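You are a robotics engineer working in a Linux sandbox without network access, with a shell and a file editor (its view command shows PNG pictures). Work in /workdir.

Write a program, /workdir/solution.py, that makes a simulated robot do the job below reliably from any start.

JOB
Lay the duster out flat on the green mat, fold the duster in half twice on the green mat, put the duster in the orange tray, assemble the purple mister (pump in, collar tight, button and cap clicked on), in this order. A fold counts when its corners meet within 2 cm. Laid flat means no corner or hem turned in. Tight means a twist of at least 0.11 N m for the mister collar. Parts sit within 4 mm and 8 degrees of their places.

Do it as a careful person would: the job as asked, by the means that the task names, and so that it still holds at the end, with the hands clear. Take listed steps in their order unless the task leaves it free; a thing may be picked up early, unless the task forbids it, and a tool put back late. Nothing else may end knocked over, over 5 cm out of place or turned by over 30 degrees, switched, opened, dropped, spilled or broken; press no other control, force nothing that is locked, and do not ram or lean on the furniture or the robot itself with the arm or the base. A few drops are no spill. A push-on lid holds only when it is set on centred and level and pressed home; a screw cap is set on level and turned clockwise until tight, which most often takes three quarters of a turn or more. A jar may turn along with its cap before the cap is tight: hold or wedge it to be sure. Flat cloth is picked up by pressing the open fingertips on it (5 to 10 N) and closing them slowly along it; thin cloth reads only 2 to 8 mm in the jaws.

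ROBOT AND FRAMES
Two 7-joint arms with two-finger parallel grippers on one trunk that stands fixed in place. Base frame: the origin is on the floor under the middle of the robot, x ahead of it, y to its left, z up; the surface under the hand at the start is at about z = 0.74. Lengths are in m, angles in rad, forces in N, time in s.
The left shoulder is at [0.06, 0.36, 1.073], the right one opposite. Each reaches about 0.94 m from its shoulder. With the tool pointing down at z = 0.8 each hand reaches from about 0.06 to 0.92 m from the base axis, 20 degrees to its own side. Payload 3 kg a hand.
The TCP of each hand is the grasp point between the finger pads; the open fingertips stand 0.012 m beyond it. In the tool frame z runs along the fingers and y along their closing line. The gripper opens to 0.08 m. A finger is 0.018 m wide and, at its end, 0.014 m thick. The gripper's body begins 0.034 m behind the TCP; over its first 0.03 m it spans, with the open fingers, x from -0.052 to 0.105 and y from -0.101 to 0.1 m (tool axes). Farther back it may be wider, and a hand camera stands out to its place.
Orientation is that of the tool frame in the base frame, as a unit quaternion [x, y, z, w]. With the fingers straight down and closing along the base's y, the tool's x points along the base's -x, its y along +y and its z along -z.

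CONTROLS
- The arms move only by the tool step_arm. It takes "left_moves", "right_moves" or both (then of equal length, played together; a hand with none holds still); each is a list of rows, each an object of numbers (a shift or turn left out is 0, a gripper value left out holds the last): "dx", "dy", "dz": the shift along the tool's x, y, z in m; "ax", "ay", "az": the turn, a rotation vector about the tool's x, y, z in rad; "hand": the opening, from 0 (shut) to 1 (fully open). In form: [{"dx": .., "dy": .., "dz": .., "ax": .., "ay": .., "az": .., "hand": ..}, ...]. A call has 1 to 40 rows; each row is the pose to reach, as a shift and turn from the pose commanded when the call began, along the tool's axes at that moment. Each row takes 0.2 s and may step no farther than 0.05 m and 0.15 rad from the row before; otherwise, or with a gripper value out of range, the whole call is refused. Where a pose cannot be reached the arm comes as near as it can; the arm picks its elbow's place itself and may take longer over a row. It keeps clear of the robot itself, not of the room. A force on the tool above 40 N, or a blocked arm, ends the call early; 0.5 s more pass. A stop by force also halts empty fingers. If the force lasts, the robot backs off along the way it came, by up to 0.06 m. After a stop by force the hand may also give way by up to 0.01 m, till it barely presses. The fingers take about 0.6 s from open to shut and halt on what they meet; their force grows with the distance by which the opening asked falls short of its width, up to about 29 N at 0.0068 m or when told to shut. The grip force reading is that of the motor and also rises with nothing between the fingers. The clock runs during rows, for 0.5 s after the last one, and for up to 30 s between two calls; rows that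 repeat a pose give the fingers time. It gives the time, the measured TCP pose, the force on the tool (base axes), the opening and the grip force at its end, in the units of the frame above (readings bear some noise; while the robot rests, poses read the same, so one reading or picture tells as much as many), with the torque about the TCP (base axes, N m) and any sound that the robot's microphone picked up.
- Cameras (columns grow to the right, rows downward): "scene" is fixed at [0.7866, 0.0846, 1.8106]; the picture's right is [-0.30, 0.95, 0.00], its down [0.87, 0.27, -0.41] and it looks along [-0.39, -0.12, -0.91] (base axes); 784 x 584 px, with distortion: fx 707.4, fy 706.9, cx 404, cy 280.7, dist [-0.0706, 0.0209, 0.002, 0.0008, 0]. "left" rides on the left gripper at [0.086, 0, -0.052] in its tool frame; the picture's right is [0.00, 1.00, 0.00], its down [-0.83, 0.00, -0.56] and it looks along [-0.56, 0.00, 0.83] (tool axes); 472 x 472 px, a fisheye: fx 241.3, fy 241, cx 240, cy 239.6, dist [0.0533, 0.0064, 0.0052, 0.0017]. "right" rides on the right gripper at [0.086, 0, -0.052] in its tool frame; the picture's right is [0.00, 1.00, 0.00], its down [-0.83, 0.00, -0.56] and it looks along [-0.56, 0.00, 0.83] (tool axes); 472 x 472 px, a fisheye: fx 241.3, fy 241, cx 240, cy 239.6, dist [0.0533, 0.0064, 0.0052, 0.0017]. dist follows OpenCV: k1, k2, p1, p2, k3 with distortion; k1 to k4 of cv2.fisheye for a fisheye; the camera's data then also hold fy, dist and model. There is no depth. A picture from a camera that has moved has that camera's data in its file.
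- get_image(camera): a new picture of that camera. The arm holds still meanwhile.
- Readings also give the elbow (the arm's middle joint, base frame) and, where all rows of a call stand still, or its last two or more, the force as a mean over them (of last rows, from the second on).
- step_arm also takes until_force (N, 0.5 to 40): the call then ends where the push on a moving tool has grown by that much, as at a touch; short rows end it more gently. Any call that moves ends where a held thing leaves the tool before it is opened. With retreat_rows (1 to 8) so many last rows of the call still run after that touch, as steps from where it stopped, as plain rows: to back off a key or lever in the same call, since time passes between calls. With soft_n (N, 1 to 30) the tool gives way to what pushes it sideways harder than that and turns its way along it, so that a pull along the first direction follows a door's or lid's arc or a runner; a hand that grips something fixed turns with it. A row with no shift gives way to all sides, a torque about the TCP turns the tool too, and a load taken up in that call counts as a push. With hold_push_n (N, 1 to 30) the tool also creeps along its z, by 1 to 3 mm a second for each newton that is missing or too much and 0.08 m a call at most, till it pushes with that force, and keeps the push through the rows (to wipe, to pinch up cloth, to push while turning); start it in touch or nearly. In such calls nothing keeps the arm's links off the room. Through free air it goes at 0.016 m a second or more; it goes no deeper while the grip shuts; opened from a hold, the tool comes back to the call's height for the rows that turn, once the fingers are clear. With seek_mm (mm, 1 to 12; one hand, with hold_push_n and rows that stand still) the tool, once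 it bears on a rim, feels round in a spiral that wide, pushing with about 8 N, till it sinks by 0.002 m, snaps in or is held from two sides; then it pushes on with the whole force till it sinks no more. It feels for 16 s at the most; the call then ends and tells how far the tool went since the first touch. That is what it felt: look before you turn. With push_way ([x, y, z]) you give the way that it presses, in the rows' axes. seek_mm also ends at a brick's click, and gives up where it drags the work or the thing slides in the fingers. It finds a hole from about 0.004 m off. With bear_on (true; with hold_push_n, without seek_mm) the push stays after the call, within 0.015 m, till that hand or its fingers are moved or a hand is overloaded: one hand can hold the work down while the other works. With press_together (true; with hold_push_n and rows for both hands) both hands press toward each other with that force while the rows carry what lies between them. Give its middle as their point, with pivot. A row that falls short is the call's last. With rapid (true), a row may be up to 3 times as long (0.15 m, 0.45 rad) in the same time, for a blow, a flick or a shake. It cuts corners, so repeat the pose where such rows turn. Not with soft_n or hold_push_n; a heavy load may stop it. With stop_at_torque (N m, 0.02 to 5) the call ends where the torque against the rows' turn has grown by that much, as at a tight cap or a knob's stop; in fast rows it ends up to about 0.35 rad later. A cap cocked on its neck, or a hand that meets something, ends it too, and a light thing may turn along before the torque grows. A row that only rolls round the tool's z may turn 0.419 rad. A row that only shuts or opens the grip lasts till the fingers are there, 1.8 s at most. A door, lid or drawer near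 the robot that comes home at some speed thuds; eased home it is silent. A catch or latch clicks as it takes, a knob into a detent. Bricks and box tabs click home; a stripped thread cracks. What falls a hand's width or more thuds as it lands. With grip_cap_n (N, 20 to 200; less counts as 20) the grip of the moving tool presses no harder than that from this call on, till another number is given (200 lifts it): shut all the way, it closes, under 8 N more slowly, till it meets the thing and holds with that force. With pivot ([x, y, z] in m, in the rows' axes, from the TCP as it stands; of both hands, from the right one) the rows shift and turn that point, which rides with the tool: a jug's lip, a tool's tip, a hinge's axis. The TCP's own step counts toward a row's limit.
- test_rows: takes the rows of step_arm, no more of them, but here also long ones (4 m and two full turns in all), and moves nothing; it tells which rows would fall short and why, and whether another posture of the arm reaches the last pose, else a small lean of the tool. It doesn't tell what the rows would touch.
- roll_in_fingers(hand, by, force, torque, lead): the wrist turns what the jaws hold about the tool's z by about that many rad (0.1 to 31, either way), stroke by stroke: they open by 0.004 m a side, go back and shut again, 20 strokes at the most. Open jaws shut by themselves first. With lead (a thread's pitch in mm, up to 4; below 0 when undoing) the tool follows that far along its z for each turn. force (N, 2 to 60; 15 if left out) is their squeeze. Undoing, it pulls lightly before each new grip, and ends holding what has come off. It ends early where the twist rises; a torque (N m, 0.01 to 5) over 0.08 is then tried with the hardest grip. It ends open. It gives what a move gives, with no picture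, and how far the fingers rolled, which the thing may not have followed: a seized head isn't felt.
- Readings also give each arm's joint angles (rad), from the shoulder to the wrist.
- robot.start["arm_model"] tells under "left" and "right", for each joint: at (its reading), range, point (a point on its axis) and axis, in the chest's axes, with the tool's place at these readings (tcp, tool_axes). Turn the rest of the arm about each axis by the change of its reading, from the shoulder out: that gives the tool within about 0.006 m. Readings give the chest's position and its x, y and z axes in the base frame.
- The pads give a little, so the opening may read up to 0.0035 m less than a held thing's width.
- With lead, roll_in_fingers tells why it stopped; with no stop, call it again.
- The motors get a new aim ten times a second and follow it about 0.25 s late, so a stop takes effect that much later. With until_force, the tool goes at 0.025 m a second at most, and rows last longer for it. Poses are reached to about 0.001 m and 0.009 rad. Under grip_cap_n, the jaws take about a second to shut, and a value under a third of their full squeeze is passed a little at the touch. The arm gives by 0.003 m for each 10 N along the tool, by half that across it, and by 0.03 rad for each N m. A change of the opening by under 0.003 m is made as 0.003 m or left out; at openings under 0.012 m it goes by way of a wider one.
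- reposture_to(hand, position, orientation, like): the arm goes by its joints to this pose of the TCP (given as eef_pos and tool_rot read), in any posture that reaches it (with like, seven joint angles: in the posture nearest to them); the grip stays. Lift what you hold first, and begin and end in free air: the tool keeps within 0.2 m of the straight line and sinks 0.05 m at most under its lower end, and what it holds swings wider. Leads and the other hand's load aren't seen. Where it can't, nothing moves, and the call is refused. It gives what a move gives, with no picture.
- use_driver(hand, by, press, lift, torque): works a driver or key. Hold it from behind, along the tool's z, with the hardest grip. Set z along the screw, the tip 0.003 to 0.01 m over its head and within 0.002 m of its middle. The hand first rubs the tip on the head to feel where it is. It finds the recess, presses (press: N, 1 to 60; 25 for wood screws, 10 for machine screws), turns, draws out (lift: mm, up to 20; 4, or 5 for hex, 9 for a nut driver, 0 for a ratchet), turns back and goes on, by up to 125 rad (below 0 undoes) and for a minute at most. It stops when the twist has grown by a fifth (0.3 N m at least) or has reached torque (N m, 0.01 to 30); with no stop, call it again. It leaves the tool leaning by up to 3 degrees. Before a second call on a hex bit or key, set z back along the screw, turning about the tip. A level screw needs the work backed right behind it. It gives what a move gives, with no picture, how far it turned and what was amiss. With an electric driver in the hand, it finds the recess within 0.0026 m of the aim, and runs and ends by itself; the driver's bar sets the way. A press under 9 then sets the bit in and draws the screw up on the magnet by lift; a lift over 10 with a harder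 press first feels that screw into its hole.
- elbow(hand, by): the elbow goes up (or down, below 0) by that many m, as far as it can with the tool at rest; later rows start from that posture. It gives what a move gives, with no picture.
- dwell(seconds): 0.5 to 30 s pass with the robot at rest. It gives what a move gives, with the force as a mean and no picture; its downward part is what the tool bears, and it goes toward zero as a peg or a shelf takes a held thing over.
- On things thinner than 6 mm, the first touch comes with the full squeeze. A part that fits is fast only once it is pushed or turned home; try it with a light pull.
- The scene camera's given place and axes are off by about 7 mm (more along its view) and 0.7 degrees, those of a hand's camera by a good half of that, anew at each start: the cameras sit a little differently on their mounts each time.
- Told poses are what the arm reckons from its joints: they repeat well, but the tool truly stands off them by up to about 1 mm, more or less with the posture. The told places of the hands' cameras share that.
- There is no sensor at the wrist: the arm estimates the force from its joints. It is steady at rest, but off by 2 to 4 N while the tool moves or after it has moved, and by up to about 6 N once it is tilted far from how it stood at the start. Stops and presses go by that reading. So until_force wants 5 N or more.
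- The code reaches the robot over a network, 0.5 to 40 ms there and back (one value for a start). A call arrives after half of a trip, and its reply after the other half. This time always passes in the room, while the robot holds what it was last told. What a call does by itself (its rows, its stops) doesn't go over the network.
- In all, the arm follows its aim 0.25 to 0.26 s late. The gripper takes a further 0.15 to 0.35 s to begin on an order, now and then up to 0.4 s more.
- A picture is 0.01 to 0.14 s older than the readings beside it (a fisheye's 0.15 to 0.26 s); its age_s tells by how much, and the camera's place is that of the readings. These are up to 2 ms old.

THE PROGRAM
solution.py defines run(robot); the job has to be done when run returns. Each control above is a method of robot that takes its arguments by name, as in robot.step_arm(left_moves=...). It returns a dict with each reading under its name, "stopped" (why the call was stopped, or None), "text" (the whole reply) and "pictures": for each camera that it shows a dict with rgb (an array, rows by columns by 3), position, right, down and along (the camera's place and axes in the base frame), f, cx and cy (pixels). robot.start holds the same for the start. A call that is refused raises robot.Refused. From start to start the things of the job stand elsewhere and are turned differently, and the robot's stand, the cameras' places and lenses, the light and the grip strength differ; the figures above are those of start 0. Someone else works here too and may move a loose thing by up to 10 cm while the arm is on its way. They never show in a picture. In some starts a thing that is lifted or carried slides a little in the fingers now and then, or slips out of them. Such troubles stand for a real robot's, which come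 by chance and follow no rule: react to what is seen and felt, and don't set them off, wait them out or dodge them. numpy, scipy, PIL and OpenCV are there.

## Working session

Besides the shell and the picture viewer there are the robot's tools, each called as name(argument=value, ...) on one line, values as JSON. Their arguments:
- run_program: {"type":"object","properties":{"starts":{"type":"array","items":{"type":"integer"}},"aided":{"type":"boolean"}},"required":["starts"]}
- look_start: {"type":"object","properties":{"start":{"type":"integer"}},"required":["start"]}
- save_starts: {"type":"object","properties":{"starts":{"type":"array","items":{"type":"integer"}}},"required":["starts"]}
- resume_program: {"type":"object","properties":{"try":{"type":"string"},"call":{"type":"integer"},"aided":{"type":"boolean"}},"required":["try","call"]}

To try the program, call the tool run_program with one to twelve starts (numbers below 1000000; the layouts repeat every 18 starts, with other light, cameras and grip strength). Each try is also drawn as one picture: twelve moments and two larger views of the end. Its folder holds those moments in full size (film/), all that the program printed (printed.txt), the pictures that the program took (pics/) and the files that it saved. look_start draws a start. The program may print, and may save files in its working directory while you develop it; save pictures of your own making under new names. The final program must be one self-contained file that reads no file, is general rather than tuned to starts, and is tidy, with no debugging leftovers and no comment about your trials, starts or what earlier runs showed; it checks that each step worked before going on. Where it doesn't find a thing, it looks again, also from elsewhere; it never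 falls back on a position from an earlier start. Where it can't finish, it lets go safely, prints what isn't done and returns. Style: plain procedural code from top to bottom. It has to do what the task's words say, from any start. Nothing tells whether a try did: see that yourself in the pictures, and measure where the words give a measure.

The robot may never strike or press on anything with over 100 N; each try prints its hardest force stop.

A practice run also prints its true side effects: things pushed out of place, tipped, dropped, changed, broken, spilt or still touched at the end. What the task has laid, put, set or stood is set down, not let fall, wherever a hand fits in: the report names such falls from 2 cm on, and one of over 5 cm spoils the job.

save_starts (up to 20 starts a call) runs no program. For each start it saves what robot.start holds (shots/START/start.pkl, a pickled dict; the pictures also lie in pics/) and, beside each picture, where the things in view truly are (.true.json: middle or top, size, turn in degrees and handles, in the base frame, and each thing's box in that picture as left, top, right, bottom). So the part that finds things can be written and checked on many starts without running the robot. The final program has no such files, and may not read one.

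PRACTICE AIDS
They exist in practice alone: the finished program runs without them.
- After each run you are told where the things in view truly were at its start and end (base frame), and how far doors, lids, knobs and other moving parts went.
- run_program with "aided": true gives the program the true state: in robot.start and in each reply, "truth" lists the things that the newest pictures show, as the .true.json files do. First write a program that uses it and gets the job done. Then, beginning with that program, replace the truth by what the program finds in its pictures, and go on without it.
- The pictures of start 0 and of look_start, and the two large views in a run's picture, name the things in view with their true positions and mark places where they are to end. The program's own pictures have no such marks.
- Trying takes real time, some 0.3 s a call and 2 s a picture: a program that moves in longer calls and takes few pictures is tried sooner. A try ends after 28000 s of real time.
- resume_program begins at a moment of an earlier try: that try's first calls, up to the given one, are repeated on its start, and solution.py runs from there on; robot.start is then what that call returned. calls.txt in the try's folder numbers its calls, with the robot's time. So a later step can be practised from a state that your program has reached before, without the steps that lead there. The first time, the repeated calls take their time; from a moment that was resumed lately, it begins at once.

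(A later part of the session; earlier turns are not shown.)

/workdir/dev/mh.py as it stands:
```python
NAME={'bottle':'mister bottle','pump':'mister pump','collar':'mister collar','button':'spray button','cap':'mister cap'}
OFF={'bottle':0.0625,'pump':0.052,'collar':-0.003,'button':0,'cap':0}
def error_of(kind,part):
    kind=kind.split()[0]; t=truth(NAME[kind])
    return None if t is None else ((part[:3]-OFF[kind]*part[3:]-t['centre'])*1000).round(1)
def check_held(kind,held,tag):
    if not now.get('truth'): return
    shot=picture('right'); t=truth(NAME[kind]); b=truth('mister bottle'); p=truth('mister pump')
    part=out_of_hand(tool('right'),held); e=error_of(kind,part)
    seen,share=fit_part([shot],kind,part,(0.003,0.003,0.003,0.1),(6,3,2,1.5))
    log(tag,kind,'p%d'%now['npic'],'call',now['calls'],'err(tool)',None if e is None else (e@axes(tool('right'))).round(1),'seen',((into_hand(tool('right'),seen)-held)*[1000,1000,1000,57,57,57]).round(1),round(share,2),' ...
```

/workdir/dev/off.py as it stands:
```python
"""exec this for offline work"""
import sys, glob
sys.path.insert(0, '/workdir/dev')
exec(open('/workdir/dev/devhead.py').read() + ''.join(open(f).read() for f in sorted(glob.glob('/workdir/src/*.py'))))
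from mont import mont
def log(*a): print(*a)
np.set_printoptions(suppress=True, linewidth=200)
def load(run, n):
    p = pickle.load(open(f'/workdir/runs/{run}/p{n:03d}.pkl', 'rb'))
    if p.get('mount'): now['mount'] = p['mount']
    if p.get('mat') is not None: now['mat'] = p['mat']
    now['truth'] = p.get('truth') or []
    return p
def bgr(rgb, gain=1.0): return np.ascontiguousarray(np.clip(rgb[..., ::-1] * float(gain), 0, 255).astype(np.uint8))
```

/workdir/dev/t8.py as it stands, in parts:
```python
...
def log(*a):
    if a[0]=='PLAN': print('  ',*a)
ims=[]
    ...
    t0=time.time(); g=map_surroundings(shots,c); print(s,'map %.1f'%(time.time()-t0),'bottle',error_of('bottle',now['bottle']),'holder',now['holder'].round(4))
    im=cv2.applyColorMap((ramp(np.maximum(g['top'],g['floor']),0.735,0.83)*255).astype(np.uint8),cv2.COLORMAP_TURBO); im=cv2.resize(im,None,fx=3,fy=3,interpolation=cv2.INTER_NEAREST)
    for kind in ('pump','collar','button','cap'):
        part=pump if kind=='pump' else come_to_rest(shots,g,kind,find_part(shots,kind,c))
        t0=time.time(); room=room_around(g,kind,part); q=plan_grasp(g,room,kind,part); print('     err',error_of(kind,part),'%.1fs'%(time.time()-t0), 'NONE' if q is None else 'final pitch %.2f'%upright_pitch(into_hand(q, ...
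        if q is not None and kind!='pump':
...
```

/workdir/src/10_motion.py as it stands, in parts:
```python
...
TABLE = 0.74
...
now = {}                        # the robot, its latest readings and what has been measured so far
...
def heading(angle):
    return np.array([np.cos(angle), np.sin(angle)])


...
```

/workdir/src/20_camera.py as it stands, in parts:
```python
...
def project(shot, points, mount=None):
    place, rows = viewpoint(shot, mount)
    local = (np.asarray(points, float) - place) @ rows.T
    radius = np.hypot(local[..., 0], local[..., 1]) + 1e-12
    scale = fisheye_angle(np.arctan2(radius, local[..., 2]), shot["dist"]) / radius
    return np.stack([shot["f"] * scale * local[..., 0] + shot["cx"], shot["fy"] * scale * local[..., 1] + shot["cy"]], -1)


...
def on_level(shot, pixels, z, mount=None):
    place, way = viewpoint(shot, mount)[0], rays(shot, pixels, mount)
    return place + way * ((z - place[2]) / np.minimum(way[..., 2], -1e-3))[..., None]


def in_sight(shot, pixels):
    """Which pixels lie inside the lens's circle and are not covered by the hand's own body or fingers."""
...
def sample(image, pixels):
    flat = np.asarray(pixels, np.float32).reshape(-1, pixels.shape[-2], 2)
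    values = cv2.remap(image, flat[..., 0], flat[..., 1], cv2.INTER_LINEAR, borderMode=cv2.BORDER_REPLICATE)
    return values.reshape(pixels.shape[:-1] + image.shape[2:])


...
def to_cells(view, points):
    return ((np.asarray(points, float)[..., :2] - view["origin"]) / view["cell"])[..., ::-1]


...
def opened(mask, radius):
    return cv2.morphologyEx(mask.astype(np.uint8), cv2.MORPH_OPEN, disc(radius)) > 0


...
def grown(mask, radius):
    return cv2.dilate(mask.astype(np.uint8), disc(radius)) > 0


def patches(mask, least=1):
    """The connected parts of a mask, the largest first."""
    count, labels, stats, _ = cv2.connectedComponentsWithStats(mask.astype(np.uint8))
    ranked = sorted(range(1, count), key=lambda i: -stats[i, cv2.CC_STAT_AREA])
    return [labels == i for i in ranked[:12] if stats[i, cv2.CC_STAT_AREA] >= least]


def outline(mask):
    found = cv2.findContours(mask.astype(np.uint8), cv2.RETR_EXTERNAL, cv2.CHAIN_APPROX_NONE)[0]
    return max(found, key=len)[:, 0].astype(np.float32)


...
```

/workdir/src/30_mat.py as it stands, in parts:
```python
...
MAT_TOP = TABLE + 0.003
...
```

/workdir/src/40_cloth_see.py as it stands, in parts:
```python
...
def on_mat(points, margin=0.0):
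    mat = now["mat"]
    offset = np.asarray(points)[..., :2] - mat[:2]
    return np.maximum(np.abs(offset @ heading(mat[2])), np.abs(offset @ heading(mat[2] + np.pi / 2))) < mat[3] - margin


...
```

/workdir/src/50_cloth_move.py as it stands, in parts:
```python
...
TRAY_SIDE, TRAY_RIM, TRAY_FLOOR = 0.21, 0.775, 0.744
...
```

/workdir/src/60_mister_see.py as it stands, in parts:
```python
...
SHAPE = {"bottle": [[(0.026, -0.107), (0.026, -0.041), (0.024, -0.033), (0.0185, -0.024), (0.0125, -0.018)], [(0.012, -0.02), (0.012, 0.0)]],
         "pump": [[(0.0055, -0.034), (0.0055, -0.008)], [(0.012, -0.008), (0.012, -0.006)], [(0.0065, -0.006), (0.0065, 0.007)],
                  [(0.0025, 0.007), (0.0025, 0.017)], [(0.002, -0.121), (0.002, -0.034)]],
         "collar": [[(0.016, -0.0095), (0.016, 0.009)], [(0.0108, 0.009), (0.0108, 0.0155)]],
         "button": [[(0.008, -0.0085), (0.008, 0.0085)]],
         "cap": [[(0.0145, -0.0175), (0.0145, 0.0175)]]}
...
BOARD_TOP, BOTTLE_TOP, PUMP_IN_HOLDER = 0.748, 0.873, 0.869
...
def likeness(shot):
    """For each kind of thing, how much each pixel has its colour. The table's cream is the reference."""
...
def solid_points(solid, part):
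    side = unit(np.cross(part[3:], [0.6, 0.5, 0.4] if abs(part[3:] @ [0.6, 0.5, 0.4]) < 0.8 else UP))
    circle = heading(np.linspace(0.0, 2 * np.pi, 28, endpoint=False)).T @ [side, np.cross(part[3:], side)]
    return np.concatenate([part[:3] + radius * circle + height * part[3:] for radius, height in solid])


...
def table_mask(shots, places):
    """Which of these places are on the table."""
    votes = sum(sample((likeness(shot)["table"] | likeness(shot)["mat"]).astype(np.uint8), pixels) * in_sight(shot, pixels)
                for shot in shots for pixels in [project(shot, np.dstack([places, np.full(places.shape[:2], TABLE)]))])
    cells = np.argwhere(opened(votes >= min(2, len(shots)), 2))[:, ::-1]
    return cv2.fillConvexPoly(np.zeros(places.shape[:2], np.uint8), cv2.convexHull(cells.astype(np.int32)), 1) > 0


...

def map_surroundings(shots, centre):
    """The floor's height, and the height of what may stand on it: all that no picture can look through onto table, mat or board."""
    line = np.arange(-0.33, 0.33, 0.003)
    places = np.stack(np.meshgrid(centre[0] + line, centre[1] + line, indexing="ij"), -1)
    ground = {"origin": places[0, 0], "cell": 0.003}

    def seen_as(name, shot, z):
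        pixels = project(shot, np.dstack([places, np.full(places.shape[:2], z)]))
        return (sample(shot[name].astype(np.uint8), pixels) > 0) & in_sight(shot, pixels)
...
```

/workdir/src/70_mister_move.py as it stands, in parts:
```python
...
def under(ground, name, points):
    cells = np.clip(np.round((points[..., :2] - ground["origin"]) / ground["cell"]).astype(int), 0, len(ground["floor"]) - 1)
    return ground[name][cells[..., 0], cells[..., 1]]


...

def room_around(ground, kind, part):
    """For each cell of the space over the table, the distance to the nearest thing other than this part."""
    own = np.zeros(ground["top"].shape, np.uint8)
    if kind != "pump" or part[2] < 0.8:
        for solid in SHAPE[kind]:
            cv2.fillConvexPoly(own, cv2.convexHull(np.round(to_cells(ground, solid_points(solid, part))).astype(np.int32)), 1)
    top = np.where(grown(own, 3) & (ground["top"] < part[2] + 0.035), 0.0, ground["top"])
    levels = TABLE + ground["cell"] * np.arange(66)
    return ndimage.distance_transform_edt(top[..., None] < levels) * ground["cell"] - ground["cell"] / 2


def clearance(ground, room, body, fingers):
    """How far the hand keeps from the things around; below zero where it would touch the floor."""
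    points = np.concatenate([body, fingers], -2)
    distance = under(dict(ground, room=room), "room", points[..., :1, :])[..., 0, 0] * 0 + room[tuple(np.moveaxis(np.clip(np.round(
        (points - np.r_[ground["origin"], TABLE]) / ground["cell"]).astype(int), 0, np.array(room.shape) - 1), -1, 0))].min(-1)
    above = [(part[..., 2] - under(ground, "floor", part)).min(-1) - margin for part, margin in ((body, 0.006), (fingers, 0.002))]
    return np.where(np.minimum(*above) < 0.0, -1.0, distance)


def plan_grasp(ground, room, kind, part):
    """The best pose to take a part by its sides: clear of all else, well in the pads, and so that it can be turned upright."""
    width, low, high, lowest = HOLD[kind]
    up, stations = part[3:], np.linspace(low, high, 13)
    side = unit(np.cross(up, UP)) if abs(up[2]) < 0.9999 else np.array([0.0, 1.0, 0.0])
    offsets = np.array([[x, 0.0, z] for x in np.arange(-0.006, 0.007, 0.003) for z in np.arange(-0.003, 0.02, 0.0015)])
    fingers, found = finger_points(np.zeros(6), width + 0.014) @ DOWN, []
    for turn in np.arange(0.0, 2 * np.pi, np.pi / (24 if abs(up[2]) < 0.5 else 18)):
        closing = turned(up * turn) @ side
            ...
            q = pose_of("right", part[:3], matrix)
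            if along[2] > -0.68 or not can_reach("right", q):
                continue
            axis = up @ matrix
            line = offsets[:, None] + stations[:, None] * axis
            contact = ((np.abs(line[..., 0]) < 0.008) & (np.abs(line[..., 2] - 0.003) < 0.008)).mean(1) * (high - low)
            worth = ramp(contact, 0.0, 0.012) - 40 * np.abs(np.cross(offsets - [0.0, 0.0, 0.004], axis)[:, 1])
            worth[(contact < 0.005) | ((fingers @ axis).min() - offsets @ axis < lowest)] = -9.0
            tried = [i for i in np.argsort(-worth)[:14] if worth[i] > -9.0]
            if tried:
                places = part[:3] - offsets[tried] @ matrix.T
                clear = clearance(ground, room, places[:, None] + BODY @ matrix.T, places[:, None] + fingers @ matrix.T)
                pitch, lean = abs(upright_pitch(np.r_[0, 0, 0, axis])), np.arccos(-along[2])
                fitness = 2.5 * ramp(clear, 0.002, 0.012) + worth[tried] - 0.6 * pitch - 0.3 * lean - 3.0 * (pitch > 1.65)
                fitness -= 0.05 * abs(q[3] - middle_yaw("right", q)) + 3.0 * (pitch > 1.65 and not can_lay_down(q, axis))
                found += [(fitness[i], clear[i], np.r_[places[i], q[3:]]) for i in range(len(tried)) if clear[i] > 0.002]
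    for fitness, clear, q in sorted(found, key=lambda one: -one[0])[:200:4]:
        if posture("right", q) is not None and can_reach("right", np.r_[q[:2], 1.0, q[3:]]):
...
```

View /workdir/v/a.png

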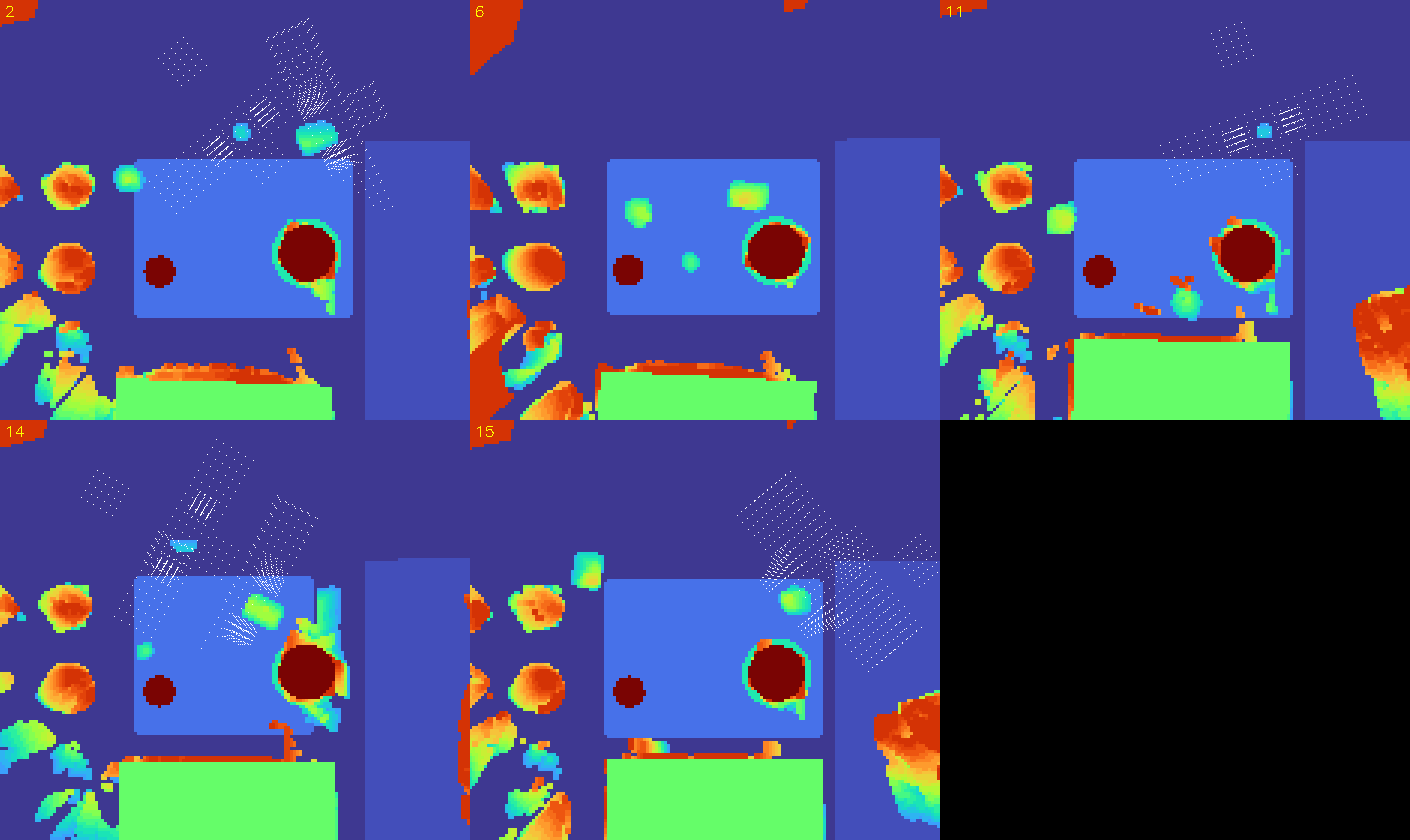

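```bash
cd /workdir; python3 - <<'E'
s=open('src/60_mister_see.py').read()
a=s.index('def map_surroundings')
s=s[:a]+'''def off_tray(points):
    """How far outside the tray's rim these points lie."""
    middle, turn = now["tray"]
    return np.maximum(*(np.abs((points[..., :2] - middle) @ heading(turn + side)) for side in (0.0, np.pi / 2))) - TRAY_SIDE / 2


def map_surroundings(shots, centre):
    """The height of the floor, of the known things, and of all else: what no picture can look through onto table, mat or board."""
    line = np.arange(-0.33, 0.33, 0.002)
    places = np.stack(np.meshgrid(centre[0] + line, centre[1] + line, indexing="ij"), -1)
    ground = {"origin": places[0, 0], "cell": 0.002}

    def seen_as(name, shot, z):
        pixels = project(shot, np.dstack([places, np.full(places.shape[:2], z)]))
        return (sample(shot[name].astype(np.uint8), pixels) > 0) & in_sight(shot, pixels)

    shots = [dict(shot, **likeness(shot)) for shot in shots]
    from_bottle, from_holder = (np.linalg.norm(places - now["bottle"][:2] - by, axis=-1) for by in (0.0, now.get("holder", 0.0)))
    table, board = table_mask(shots, places), np.zeros(places.shape[:2], np.uint8)
    wood = opened((sum(seen_as("wood", shot, BOARD_TOP) for shot in shots) >= 2) | (from_bottle < 0.042), 5)
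    cv2.fillConvexPoly(board, np.round(cv2.boxPoints(cv2.minAreaRect(outline(patches(wood)[0])))).astype(np.int32), 1)
    for shot in shots:
        pixels = np.stack(np.meshgrid(*map(np.arange, shot["rgb"].shape[1::-1])), -1)
        cells = to_cells(ground, on_level(shot, pixels, TABLE + 0.004))
        beyond, wooden = (sample(mask.astype(np.uint8), cells) > 0 for mask in (grown(~table, 2), grown(board, 3)))
        shot["bare"] = shot["table"] | shot["mat"] | beyond | (shot["wood"] & wooden) | (off_tray(on_level(shot, pixels, TRAY_RIM - 0.01)) < 0.005)
    other = np.zeros(board.shape)
    for z in np.arange(0.756, 0.797, 0.004):
        other[sum(seen_as("bare", shot, z) for shot in shots) == 0] = z
    known = np.select([from_bottle < 0.018, from_bottle < 0.028, from_holder < 0.015, off_tray(places) < 0.0, from_bottle < 0.035],
                      [0.91, 0.85, 0.834, TRAY_RIM, 0.768])
    floor = np.select([board > 0, on_mat(places)], [BOARD_TOP, MAT_TOP], TABLE)
    return dict(ground, floor=floor, known=known, other=ndimage.grey_opening(other, 3))
'''
open('src/60_mister_see.py','w').write(s)
s=open('src/70_mister_move.py').read()
a=s.index('def room_around'); b=s.index('def plan_grasp')
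s=s[:a]+'''def room_around(ground, kind, part):
    """For each cell of the space over the table, the distance to the nearest thing other than this part."""
    own = np.zeros(ground["floor"].shape, np.uint8)
    for solid in SHAPE[kind]:
        cv2.fillConvexPoly(own, cv2.convexHull(np.round(to_cells(ground, solid_points(solid, part))).astype(np.int32)), 1)
    top = np.maximum(np.where(grown(own, 6), 0.0, ground["other"]), ground["known"])
    levels = TABLE + ground["cell"] * np.arange(92)
    room = np.stack([cv2.distanceTransform((top < level).astype(np.uint8), cv2.DIST_L2, 5) for level in levels], -1)
    for cells in range(1, 8):
        room[..., cells:] = np.minimum(room[..., cells:], np.hypot(room[..., :-cells], cells))
    return (np.minimum(room, 8) - 0.5) * ground["cell"]


def clearance(ground, room, body, fingers):
    """How far the hand keeps from the things around; below zero where it would touch the floor."""
    cells = np.round((np.concatenate([body, fingers], -2) - np.r_[ground["origin"], TABLE]) / ground["cell"]).astype(int)
    distance = room[tuple(np.moveaxis(np.clip(cells, 0, np.array(room.shape) - 1), -1, 0))].min(-1)
    above = [(points[..., 2] - under(ground, "floor", points)).min(-1) - margin for points, margin in ((body, 0.006), (fingers, 0.002))]
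    return np.where(np.minimum(*above) < 0.0, -1.0, distance)


'''+s[b:]
s=s.replace('''    for cells in range(1, 8):
        room[..., cells:] = np.minimum(room[..., cells:], np.hypot(room[..., :-cells], cells))
''','''    level_with = room.copy()
    for cells in range(1, 8):
        room[..., cells:] = np.minimum(room[..., cells:], np.hypot(level_with[..., :-cells], cells))
''')
s=s.replace('''            tried = [i for i in np.argsort(-worth)[:14] if worth[i] > -9.0]
''','''            worth[part[2] - offsets @ matrix[2] + (fingers @ matrix[2]).min() < under(ground, "floor", part) + 0.002] = -9.0
            tried = [i for i in np.argsort(-worth)[:20] if worth[i] > -9.0]
''')
open('src/70_mister_move.py','w').write(s)
s=open('dev/t8.py').read()
s=s.replace("np.maximum(g['top'],g['floor'])","np.maximum(np.maximum(g['other'],g['known']),g['floor'])").replace('fx=3,fy=3','fx=2,fy=2').replace('*3+1','*2+1')
s=s.replace("print('     err',error_of(kind,part),","print('     ',")
open('dev/t8.py','w').write(s)
E
python3 dev/t8.py 2 6 11 14 15 | tr -s ' ' | paste -sd' ' | sed 's/ PLAN/\n  PLAN/g; s/ \([0-9]* map\)/\n\1/g'
```

```text
2 map 0.8 bottle [0.1 1. 0.6] holder [ 0.0184 -0.147 ] 
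  PLAN pump [ 0.509 -0.287 0.878 1.041 0.065 -0. ] fit 3.17 clear 0.015 held [-0. 0. 0.009 0. -0. -1. ] of 2365  1.1s final pitch 0.00  1.1s NONE 
  PLAN button [ 0.369 -0.202 0.755 0.698 0. -0. ] fit 3.43 clear 0.015 held [ 0. -0. 0.006 -0. 0. -1. ] of 1934  1.1s final pitch -0.00 
  PLAN cap [ 0.369 -0.12 0.762 1.971 -0.662 -0.438] fit 2.6 clear 0.015 held [ 0. -0. 0.0105 -0.7071 0. -0.7071] of 126  0.6s final pitch -0.79
6 map 0.8 bottle [ 0.1 -0.5 1.2] holder [ 0.0189 -0.1479] 
  PLAN pump [ 0.409 -0.337 0.878 0.934 0.026 -0.008] fit 3.18 clear 0.015 held [-0. 0. 0.009 0. -0. -1. ] of 1735  1.0s final pitch 0.00  1.0s NONE 
  PLAN button [ 0.401 -0.274 0.769 1.047 0. -0. ] fit 1.68 clear 0.0064 held [-0. 0. 0.012 -0. -0. -1. ] of 20  1.2s final pitch -0.00  0.6s NONE
11 map 0.7 bottle [0.8 1.3 0.5] holder [ 0.0178 -0.148 ] 
  PLAN pump [ 0.559 -0.338 0.878 0.947 0.082 0.006] fit 3.17 clear 0.015 held [-0. 0. 0.009 0. -0. -1. ] of 2372  1.0s final pitch 0.00 
  PLAN collar [ 0.598 -0.247 0.765 0. 0. 0.262] fit 2.55 clear 0.0124 held [ 0.006 0. 0.0105 0.2588 0. -0.9659] of 50  1.4s final pitch 0.26 
  PLAN button [ 0.422 -0.17 0.755 0. 0. 0.131] fit 2.69 clear 0.0106 held [ 0.003 0. 0.0075 0.1305 0. -0.9914] of 63  1.2s final pitch 0.13  0.7s NONE
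14 map 0.8 bottle [ 1.5 -0.3 1.6] holder [ 0.0188 -0.1473] 
  PLAN pump [ 0.61 -0.288 0.879 0.97 0.067 -0.005] fit 3.17 clear 0.015 held [-0. 0. 0.009 0. -0. -1. ] of 2343  1.0s final pitch 0.00 
  PLAN collar [ 0.458 -0.26 0.755 1.222 0. -0. ] fit 3.5 clear 0.015 held [ 0. 0. 0.006 -0. -0. -1. ] of 4008  1.5s final pitch -0.00 
  PLAN button [ 0.568 -0.299 0.767 2.618 -0.131 -0.227] fit 0.54 clear 0.003 held [ 0. 0. 0.0105 0.2588 -0. -0.9659] of 28  1.4s final pitch 0.26 
  PLAN cap [ 0.526 -0.188 0.77 1.094 0.171 -0.237] fit 2.44 clear 0.0118 held [-0.006 -0. 0.009 0.9659 0. -0.2588] of 44  0.6s final pitch 1.31
15 map 0.9 bottle [0. 0.6 0.4] holder [ 0.0187 -0.1475] 
  PLAN pump [ 0.508 -0.386 0.877 0.846 0.043 -0.017] fit 3.18 clear 0.015 held [-0. 0. 0.009 0. -0. -1. ] of 2374  0.9s final pitch 0.00 
  PLAN collar [ 0.414 -0.214 0.762 -0.873 -0. -0. ] fit 0.9 clear 0.003 held [-0.006 -0. 0.006 -0. -0. -1. ] of 20  1.5s final pitch -0.00  0.6s NONE 
  PLAN cap [ 0.382 -0.423 0.763 -0.177 -0.258 0.046] fit 2.23 clear 0.0149 held [-0.006 -0. 0.009 -1. 0. -0. ] of 82  0.7s final pitch -1.57
```

View /workdir/v/a.png

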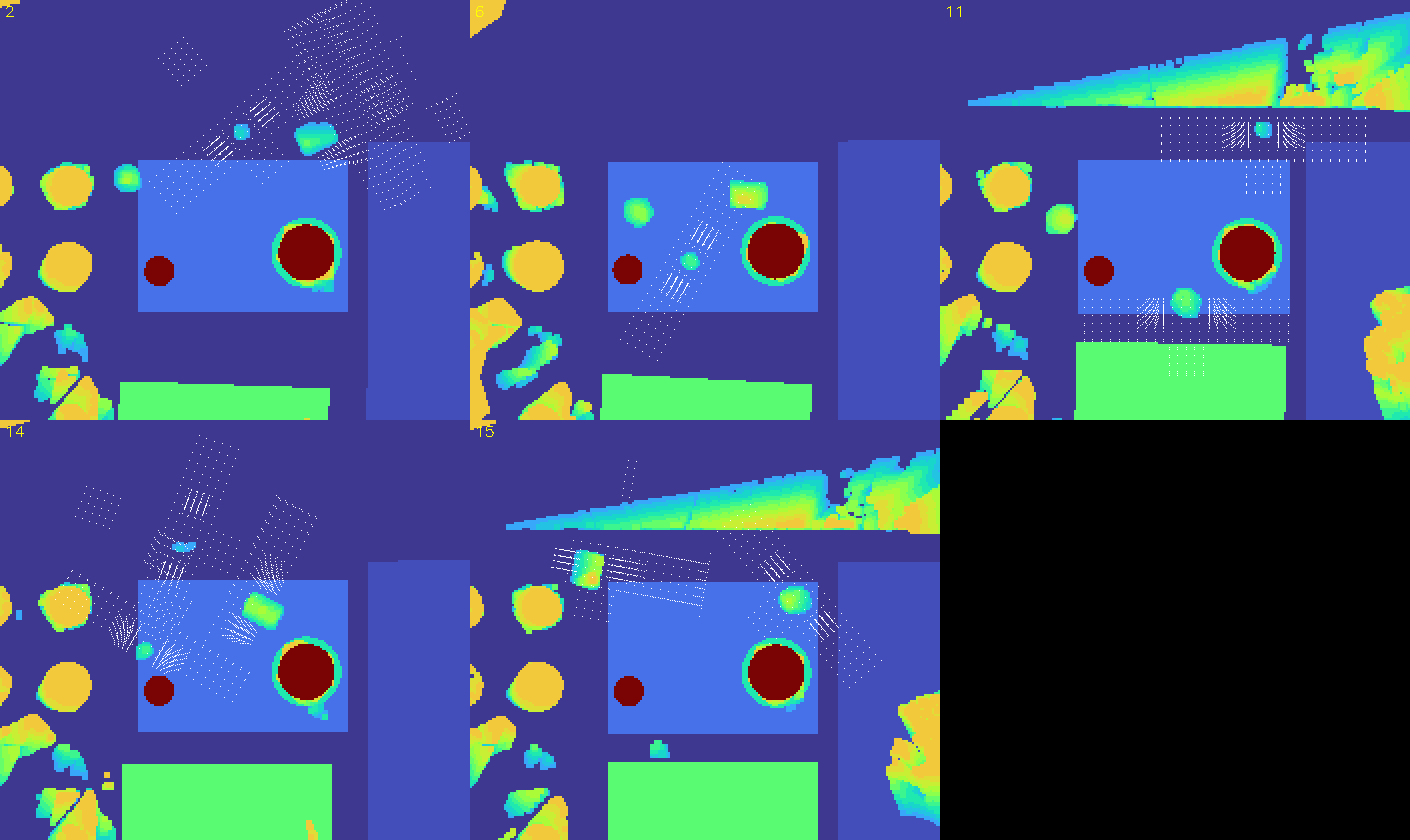

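```bash
cd /workdir; ls src dev; wc -l src/*
```

```text
dev:
base.py
build.py
cam.py
crop.py
devhead.py
e1.py
e10.py
e11.py
e12.py
e13.py
e14.py
e15.py
e16.py
e17.py
e18.py
e19.py
e2.py
e20.py
e21.py
e22.py
e23.py
e3.py
e4.py
e5.py
e6.py
e7.py
e8.py
e9.py
k1.py
k2.py
k3.py
lg.sh
looks.sh
m1.py
m2.py
m3.py
m4.py
m5.py
mh.py
ml.sh
mont.py
off.py
old50.py
ov.py
own.py
raw.py
show.py
side.py
sumc.py
t1.py
t2.py
t3.py
t4.py
t5.py
t6.py
t7.py
t8.py
tell.py
tops.py
x.py

src:
10_motion.py
15_hand.py
20_camera.py
30_mat.py
40_cloth_see.py
50_cloth_move.py
60_mister_see.py
70_mister_move.py
  233 src/10_motion.py
   31 src/15_hand.py
  126 src/20_camera.py
   98 src/30_mat.py
   78 src/40_cloth_see.py
  439 src/50_cloth_move.py
  218 src/60_mister_see.py
  250 src/70_mister_move.py
 1473 total
```

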